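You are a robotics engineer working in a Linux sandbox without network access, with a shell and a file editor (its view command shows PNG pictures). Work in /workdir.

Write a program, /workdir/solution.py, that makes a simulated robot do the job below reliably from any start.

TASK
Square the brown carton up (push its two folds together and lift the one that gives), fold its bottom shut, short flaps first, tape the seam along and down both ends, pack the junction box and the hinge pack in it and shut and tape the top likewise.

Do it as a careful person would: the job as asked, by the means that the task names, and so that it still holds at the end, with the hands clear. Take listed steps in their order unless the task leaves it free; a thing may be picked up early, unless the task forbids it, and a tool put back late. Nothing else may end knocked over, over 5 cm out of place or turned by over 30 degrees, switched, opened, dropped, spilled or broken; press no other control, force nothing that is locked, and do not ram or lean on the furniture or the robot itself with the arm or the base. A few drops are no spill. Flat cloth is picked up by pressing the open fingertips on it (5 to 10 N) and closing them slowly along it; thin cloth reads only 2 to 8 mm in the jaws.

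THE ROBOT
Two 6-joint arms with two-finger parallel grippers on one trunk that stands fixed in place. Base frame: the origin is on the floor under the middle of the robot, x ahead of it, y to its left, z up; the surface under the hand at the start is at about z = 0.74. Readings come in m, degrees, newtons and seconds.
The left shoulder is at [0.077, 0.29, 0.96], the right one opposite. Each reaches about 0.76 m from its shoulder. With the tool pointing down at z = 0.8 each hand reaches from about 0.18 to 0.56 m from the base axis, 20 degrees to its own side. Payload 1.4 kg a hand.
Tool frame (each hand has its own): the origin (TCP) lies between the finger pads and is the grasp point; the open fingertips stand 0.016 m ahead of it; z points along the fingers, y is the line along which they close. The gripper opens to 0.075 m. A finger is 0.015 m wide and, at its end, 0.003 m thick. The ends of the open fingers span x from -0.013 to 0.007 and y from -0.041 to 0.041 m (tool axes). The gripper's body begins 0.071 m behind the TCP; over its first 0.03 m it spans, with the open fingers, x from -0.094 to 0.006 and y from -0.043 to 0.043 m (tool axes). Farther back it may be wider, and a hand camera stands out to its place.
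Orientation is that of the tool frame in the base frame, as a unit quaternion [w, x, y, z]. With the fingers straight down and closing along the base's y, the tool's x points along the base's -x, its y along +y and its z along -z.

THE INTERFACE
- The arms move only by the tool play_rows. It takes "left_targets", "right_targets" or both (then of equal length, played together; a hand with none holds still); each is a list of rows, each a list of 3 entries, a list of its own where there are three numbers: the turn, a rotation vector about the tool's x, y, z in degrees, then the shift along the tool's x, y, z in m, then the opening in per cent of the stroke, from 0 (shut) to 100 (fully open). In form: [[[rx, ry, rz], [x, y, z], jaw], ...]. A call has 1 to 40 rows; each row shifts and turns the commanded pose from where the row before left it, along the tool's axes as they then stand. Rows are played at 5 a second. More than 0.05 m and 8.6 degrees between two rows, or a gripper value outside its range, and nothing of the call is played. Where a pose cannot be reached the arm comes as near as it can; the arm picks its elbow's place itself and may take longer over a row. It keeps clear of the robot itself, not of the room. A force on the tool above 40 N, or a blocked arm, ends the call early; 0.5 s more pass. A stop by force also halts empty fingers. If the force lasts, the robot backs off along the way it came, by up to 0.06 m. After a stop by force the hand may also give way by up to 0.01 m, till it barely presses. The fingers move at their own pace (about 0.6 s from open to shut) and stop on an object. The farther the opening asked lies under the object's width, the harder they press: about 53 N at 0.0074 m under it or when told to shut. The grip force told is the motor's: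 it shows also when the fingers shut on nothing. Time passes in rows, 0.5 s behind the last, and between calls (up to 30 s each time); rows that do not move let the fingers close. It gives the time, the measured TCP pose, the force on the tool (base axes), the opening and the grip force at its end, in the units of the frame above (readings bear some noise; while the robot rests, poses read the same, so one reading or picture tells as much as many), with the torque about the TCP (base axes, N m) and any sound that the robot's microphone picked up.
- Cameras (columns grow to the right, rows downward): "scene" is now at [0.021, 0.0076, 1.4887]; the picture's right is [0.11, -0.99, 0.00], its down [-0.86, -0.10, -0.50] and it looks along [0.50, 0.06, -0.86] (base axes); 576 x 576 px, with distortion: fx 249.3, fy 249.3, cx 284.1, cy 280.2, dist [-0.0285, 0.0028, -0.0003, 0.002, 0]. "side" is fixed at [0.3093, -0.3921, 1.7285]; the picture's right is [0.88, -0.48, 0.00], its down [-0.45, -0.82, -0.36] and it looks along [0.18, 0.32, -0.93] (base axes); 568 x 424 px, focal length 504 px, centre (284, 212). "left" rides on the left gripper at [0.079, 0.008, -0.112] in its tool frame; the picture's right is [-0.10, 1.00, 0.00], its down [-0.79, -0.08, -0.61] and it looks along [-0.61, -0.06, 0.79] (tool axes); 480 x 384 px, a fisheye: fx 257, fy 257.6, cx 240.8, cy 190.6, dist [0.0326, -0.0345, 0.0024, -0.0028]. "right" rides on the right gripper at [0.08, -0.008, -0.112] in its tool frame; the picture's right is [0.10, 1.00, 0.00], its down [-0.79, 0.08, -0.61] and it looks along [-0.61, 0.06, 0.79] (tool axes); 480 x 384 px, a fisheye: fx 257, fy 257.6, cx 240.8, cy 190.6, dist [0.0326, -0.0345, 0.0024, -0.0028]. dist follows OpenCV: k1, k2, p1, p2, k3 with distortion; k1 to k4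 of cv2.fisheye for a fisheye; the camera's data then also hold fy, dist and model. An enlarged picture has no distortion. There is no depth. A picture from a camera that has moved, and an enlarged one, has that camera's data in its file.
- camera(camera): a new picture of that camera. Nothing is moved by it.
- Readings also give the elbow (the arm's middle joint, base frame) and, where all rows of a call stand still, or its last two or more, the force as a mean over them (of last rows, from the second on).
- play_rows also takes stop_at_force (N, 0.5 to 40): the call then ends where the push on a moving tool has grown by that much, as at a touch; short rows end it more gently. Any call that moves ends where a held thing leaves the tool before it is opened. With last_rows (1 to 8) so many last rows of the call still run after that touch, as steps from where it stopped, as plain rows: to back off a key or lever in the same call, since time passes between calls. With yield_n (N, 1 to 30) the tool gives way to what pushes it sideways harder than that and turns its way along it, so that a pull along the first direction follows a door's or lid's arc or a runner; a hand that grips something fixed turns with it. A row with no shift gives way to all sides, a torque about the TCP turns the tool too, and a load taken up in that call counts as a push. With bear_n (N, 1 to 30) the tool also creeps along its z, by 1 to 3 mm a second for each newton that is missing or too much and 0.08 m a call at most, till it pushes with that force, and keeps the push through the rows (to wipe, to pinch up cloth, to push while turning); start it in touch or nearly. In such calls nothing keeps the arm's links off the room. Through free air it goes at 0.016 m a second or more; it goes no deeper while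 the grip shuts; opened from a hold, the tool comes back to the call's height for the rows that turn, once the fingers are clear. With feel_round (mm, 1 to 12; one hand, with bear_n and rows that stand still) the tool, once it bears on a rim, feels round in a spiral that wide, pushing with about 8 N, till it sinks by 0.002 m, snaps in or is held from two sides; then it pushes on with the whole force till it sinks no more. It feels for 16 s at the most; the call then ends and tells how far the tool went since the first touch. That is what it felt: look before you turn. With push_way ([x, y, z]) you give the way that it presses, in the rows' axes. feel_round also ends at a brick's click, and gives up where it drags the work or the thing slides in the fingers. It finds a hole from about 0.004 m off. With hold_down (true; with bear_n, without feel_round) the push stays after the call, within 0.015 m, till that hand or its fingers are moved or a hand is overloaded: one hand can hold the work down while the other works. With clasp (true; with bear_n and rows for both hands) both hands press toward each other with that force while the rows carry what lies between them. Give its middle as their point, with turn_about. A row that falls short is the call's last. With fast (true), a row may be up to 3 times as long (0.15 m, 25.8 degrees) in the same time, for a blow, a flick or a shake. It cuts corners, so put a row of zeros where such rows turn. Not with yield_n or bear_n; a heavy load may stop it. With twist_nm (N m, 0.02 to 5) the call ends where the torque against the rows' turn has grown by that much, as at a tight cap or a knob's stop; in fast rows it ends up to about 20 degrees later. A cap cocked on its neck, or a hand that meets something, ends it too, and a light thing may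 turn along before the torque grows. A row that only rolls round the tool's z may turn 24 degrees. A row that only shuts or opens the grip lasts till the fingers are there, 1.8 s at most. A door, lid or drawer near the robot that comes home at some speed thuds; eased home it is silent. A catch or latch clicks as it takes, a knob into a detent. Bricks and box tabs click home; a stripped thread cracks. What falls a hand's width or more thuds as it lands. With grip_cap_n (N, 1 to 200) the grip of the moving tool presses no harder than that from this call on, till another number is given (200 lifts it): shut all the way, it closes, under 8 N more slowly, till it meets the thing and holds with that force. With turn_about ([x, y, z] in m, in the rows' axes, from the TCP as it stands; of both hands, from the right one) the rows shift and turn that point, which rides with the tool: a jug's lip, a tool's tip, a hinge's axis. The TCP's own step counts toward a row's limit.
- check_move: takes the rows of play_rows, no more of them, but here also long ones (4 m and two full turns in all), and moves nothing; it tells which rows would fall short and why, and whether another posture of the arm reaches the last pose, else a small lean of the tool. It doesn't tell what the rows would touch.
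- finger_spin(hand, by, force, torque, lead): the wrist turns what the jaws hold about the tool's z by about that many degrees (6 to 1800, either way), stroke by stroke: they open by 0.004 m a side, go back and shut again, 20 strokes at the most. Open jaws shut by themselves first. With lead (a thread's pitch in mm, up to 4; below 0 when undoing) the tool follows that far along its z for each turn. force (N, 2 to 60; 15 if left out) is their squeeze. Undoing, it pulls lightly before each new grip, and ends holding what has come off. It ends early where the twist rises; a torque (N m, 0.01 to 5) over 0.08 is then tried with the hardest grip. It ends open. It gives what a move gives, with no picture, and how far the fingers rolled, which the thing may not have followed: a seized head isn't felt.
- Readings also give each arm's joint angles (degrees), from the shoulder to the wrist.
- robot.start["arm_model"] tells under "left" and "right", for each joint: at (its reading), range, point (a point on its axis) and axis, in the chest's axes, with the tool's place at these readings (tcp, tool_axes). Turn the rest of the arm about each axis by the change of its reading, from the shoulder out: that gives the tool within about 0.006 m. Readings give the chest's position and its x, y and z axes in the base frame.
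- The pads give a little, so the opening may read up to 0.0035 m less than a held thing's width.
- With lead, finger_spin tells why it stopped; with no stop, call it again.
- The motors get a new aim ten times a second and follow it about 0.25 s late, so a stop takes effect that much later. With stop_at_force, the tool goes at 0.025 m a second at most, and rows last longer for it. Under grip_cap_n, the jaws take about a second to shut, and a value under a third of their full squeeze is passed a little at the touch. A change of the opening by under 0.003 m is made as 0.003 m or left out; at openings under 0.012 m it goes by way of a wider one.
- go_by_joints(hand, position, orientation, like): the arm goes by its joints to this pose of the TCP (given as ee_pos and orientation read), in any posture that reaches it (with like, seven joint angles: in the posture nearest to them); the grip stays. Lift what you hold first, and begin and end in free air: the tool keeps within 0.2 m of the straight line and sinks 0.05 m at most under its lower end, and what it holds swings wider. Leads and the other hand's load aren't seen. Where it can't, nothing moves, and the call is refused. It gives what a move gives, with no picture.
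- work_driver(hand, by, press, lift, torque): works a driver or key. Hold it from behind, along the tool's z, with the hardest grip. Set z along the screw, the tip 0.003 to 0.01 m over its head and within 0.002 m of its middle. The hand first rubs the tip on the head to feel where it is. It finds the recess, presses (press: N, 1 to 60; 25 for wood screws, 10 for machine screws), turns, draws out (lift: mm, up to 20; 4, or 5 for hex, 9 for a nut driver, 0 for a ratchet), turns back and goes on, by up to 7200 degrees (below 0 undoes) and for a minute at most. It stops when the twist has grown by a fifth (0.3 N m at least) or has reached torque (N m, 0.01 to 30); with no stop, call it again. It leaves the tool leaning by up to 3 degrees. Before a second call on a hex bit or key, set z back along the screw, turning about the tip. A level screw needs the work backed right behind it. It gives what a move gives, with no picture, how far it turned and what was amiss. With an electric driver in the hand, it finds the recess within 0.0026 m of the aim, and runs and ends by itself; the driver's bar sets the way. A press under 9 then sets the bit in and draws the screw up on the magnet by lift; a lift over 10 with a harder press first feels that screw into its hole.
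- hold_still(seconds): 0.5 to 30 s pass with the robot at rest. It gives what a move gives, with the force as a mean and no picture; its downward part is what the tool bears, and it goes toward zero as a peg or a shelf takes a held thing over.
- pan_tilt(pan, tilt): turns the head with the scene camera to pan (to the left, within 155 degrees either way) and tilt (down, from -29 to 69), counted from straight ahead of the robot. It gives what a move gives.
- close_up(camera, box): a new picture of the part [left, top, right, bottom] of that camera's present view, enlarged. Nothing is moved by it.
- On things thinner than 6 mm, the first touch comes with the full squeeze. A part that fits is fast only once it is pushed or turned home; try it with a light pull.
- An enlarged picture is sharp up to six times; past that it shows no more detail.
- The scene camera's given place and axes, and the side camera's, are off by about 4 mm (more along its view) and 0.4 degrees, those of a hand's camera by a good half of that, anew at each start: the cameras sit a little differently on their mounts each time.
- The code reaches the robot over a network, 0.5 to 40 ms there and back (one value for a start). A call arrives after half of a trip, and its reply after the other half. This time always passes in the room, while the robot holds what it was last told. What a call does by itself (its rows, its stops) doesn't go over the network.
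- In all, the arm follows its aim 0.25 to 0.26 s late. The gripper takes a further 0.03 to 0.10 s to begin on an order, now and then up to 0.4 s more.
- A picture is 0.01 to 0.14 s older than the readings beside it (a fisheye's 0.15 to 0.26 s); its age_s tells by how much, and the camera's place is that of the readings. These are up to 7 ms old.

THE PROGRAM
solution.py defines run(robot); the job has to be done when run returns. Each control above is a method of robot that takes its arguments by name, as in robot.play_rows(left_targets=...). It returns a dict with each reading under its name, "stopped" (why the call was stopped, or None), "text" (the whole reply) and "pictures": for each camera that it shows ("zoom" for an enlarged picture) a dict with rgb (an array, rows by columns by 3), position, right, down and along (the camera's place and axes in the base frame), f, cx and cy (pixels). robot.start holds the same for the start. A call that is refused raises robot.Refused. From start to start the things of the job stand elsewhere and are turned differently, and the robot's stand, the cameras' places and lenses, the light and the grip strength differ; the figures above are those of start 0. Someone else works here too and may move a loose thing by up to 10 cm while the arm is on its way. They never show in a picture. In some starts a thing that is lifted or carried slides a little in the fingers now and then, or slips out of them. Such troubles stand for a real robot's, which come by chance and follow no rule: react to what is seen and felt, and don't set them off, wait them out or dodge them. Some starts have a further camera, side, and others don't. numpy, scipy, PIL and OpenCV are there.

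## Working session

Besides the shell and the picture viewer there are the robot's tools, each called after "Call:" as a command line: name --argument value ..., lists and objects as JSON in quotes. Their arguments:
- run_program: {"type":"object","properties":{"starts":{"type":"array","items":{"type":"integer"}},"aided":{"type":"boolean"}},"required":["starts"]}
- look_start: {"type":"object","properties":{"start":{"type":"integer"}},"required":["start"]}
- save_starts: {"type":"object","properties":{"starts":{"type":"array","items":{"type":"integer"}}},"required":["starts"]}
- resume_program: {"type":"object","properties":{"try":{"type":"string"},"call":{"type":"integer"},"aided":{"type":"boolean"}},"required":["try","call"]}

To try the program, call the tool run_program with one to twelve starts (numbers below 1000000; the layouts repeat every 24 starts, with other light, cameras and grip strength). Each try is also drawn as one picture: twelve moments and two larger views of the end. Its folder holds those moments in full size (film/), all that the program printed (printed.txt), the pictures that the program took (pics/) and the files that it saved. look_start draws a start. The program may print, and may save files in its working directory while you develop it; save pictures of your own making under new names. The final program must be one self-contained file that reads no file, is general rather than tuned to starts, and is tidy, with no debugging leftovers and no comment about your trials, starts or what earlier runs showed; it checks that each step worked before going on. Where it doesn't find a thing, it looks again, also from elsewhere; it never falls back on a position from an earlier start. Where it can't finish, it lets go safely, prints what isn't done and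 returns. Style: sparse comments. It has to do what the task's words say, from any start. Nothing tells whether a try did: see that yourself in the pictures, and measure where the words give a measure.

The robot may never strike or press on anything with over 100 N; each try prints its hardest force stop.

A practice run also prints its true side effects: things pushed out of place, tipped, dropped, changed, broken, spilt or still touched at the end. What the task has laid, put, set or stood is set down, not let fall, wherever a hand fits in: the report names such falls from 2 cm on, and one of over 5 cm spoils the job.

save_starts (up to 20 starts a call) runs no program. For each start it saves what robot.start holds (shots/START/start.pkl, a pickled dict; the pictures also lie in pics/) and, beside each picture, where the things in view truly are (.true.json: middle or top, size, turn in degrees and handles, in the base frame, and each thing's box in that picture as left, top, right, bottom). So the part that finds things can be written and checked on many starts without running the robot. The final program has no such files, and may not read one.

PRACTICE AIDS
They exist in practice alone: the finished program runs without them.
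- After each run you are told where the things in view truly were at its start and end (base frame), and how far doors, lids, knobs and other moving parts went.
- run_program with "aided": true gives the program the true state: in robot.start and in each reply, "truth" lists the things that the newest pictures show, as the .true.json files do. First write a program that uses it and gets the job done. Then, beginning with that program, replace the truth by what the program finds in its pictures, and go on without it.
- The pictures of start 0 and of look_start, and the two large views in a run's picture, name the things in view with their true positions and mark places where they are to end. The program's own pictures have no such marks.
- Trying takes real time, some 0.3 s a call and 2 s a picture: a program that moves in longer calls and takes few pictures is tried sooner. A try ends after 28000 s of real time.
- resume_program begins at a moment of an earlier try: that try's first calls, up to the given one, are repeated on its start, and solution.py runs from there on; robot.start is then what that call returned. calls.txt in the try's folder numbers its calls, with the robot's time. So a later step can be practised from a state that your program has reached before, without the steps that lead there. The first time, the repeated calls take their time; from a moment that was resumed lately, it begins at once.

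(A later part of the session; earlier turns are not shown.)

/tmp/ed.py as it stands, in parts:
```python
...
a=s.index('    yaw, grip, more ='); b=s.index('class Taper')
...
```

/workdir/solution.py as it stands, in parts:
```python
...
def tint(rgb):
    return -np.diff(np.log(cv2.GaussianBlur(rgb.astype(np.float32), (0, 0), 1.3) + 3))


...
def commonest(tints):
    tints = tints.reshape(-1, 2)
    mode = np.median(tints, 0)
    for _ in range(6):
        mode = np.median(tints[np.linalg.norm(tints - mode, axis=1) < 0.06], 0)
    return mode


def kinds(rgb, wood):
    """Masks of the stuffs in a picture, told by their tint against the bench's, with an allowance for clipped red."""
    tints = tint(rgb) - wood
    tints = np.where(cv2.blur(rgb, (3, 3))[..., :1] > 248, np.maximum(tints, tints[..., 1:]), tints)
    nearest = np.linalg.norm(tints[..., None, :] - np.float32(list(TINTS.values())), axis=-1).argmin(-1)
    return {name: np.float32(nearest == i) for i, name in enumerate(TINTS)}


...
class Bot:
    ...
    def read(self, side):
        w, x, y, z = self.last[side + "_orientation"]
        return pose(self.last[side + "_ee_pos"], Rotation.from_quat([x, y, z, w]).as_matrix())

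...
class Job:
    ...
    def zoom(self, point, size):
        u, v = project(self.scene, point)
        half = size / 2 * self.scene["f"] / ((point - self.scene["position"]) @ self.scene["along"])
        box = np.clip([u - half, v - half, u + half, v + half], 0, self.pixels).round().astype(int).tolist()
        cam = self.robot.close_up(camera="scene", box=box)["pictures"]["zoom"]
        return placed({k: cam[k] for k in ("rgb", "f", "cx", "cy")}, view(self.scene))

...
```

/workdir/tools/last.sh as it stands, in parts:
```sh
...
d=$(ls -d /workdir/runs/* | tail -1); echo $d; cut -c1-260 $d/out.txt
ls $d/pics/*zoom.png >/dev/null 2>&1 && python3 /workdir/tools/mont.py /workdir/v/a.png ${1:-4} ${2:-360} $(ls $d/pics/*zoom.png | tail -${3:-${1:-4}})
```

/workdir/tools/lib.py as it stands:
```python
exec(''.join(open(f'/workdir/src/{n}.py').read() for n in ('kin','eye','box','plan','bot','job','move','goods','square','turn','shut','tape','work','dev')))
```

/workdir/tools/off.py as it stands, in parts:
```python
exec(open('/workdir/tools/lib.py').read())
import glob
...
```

View /workdir/v/a.png

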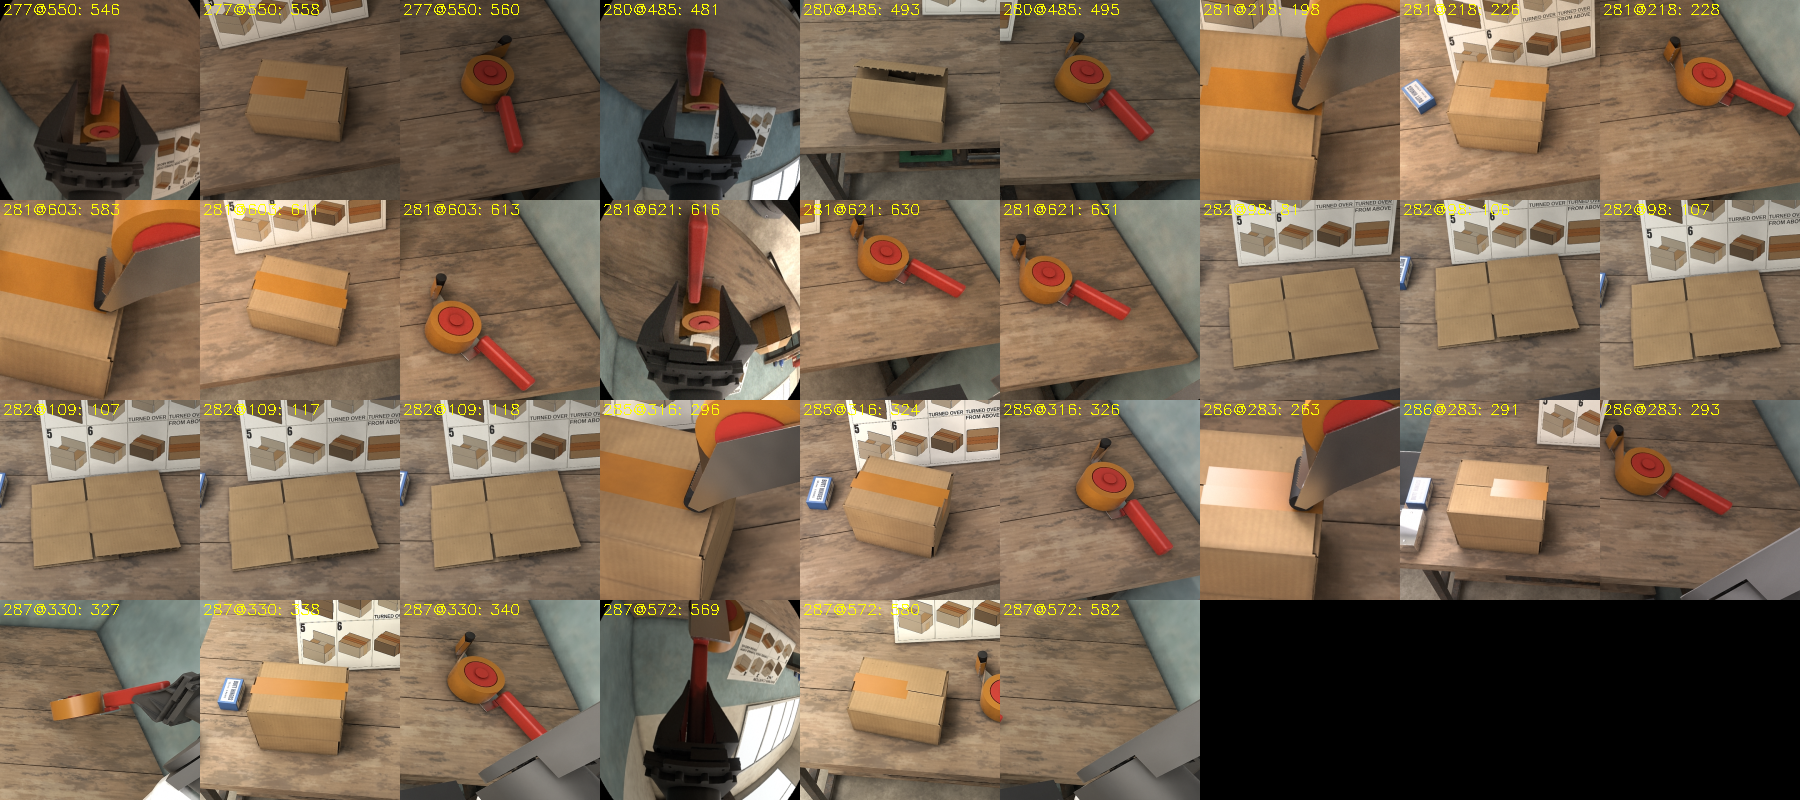

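```bash
cd /workdir && cat > /tmp/t7.py <<'EOF'
exec(open('/workdir/tools/lib.py').read())
import glob
cols=[]
for d in sorted(glob.glob('runs/176_*')):
    pics=sorted(glob.glob(d+'/pics/*zoom.png')); wood=commonest(tint(cv2.imread(pics[1])[...,::-1])); found=[]; last=None
    for p in pics:
        im=cv2.resize(cv2.imread(p),(300,300),interpolation=cv2.INTER_AREA); k=kinds(im[...,::-1],wood)
        if k['red'][60:260,60:240].sum()>30 or not 9000<k['card'][60:260,50:250].sum()<26000: continue
        m=cv2.morphologyEx(np.uint8(k['tape']),cv2.MORPH_OPEN,np.ones((7,7))); m[:95]=0; m[:,250:]=0
        y,x=np.nonzero(m)
        if len(x)<300: continue
        last=p
        if y.max()>185 and abs(x[y>y.max()-8].mean()-150)<70 and y.std()>0.6*x.std(): found.append((int(p[-12:-9]),abs(x[y>y.max()-8].mean()-150),im))
    groups=[]
    for f in found:
        if groups and f[0]-groups[-1][-1][0]<9: groups[-1].append(f)
        else: groups.append([f])
    best=[min(g,key=lambda f:f[1]) for g in groups]; best=best[:2]+best[2:][-1:]
    ims=[cv2.resize(b[2][60:260,50:250],(150,150),interpolation=cv2.INTER_AREA) for b in best]
    ims+=[np.zeros((150,150,3),np.uint8)]*(3-len(ims))
    im=cv2.resize(cv2.imread(last),(600,600)); ims.append(cv2.resize(im[230:450,300:520],(150,150),interpolation=cv2.INTER_AREA))
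    c=np.vstack(ims); cv2.putText(c,d[-3:],(2,14),0,0.5,(0,255,255),1); cols.append(c)
cv2.imwrite('v/a.png',np.hstack(cols))
EOF
python3 /tmp/t7.py; cmp solution.py final_176.py && echo same
```

```text
same
```

View /workdir/v/a.png

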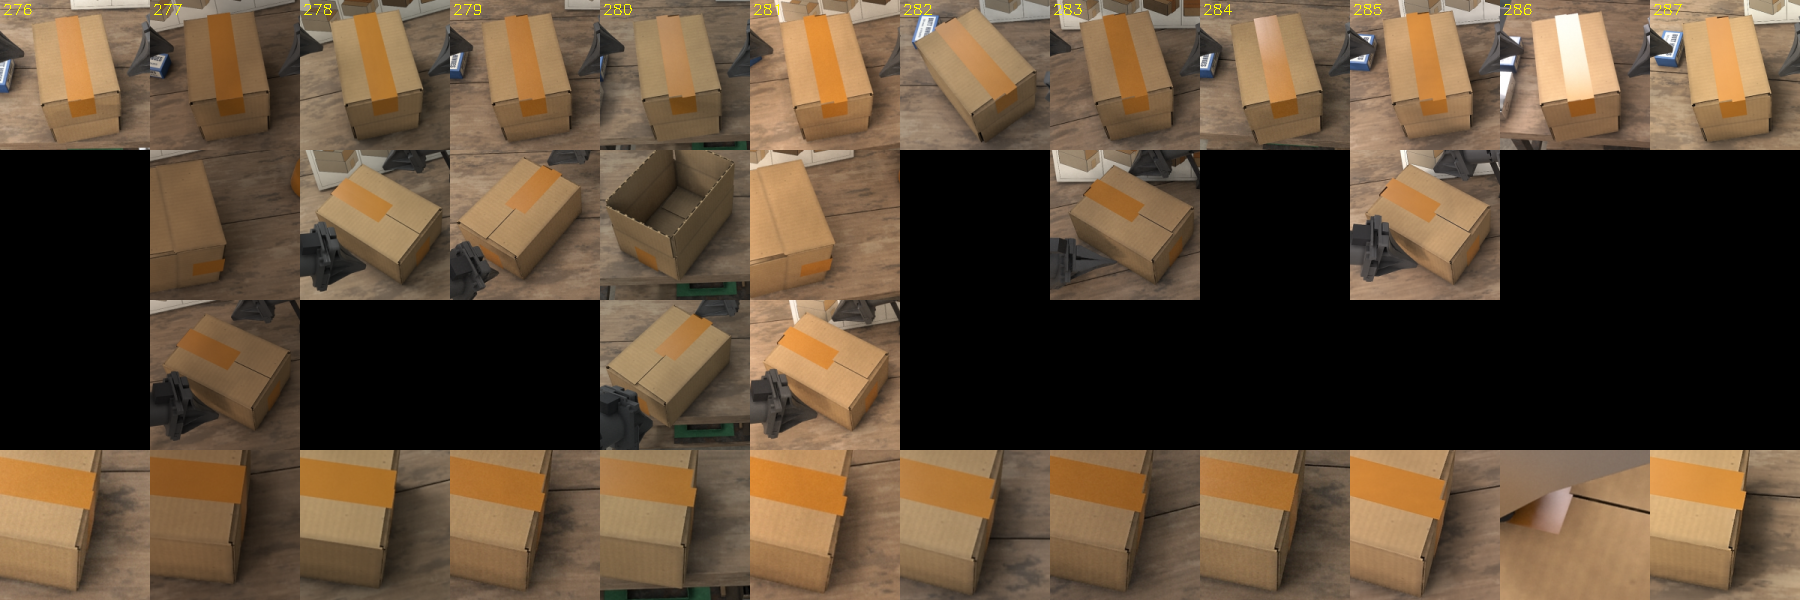

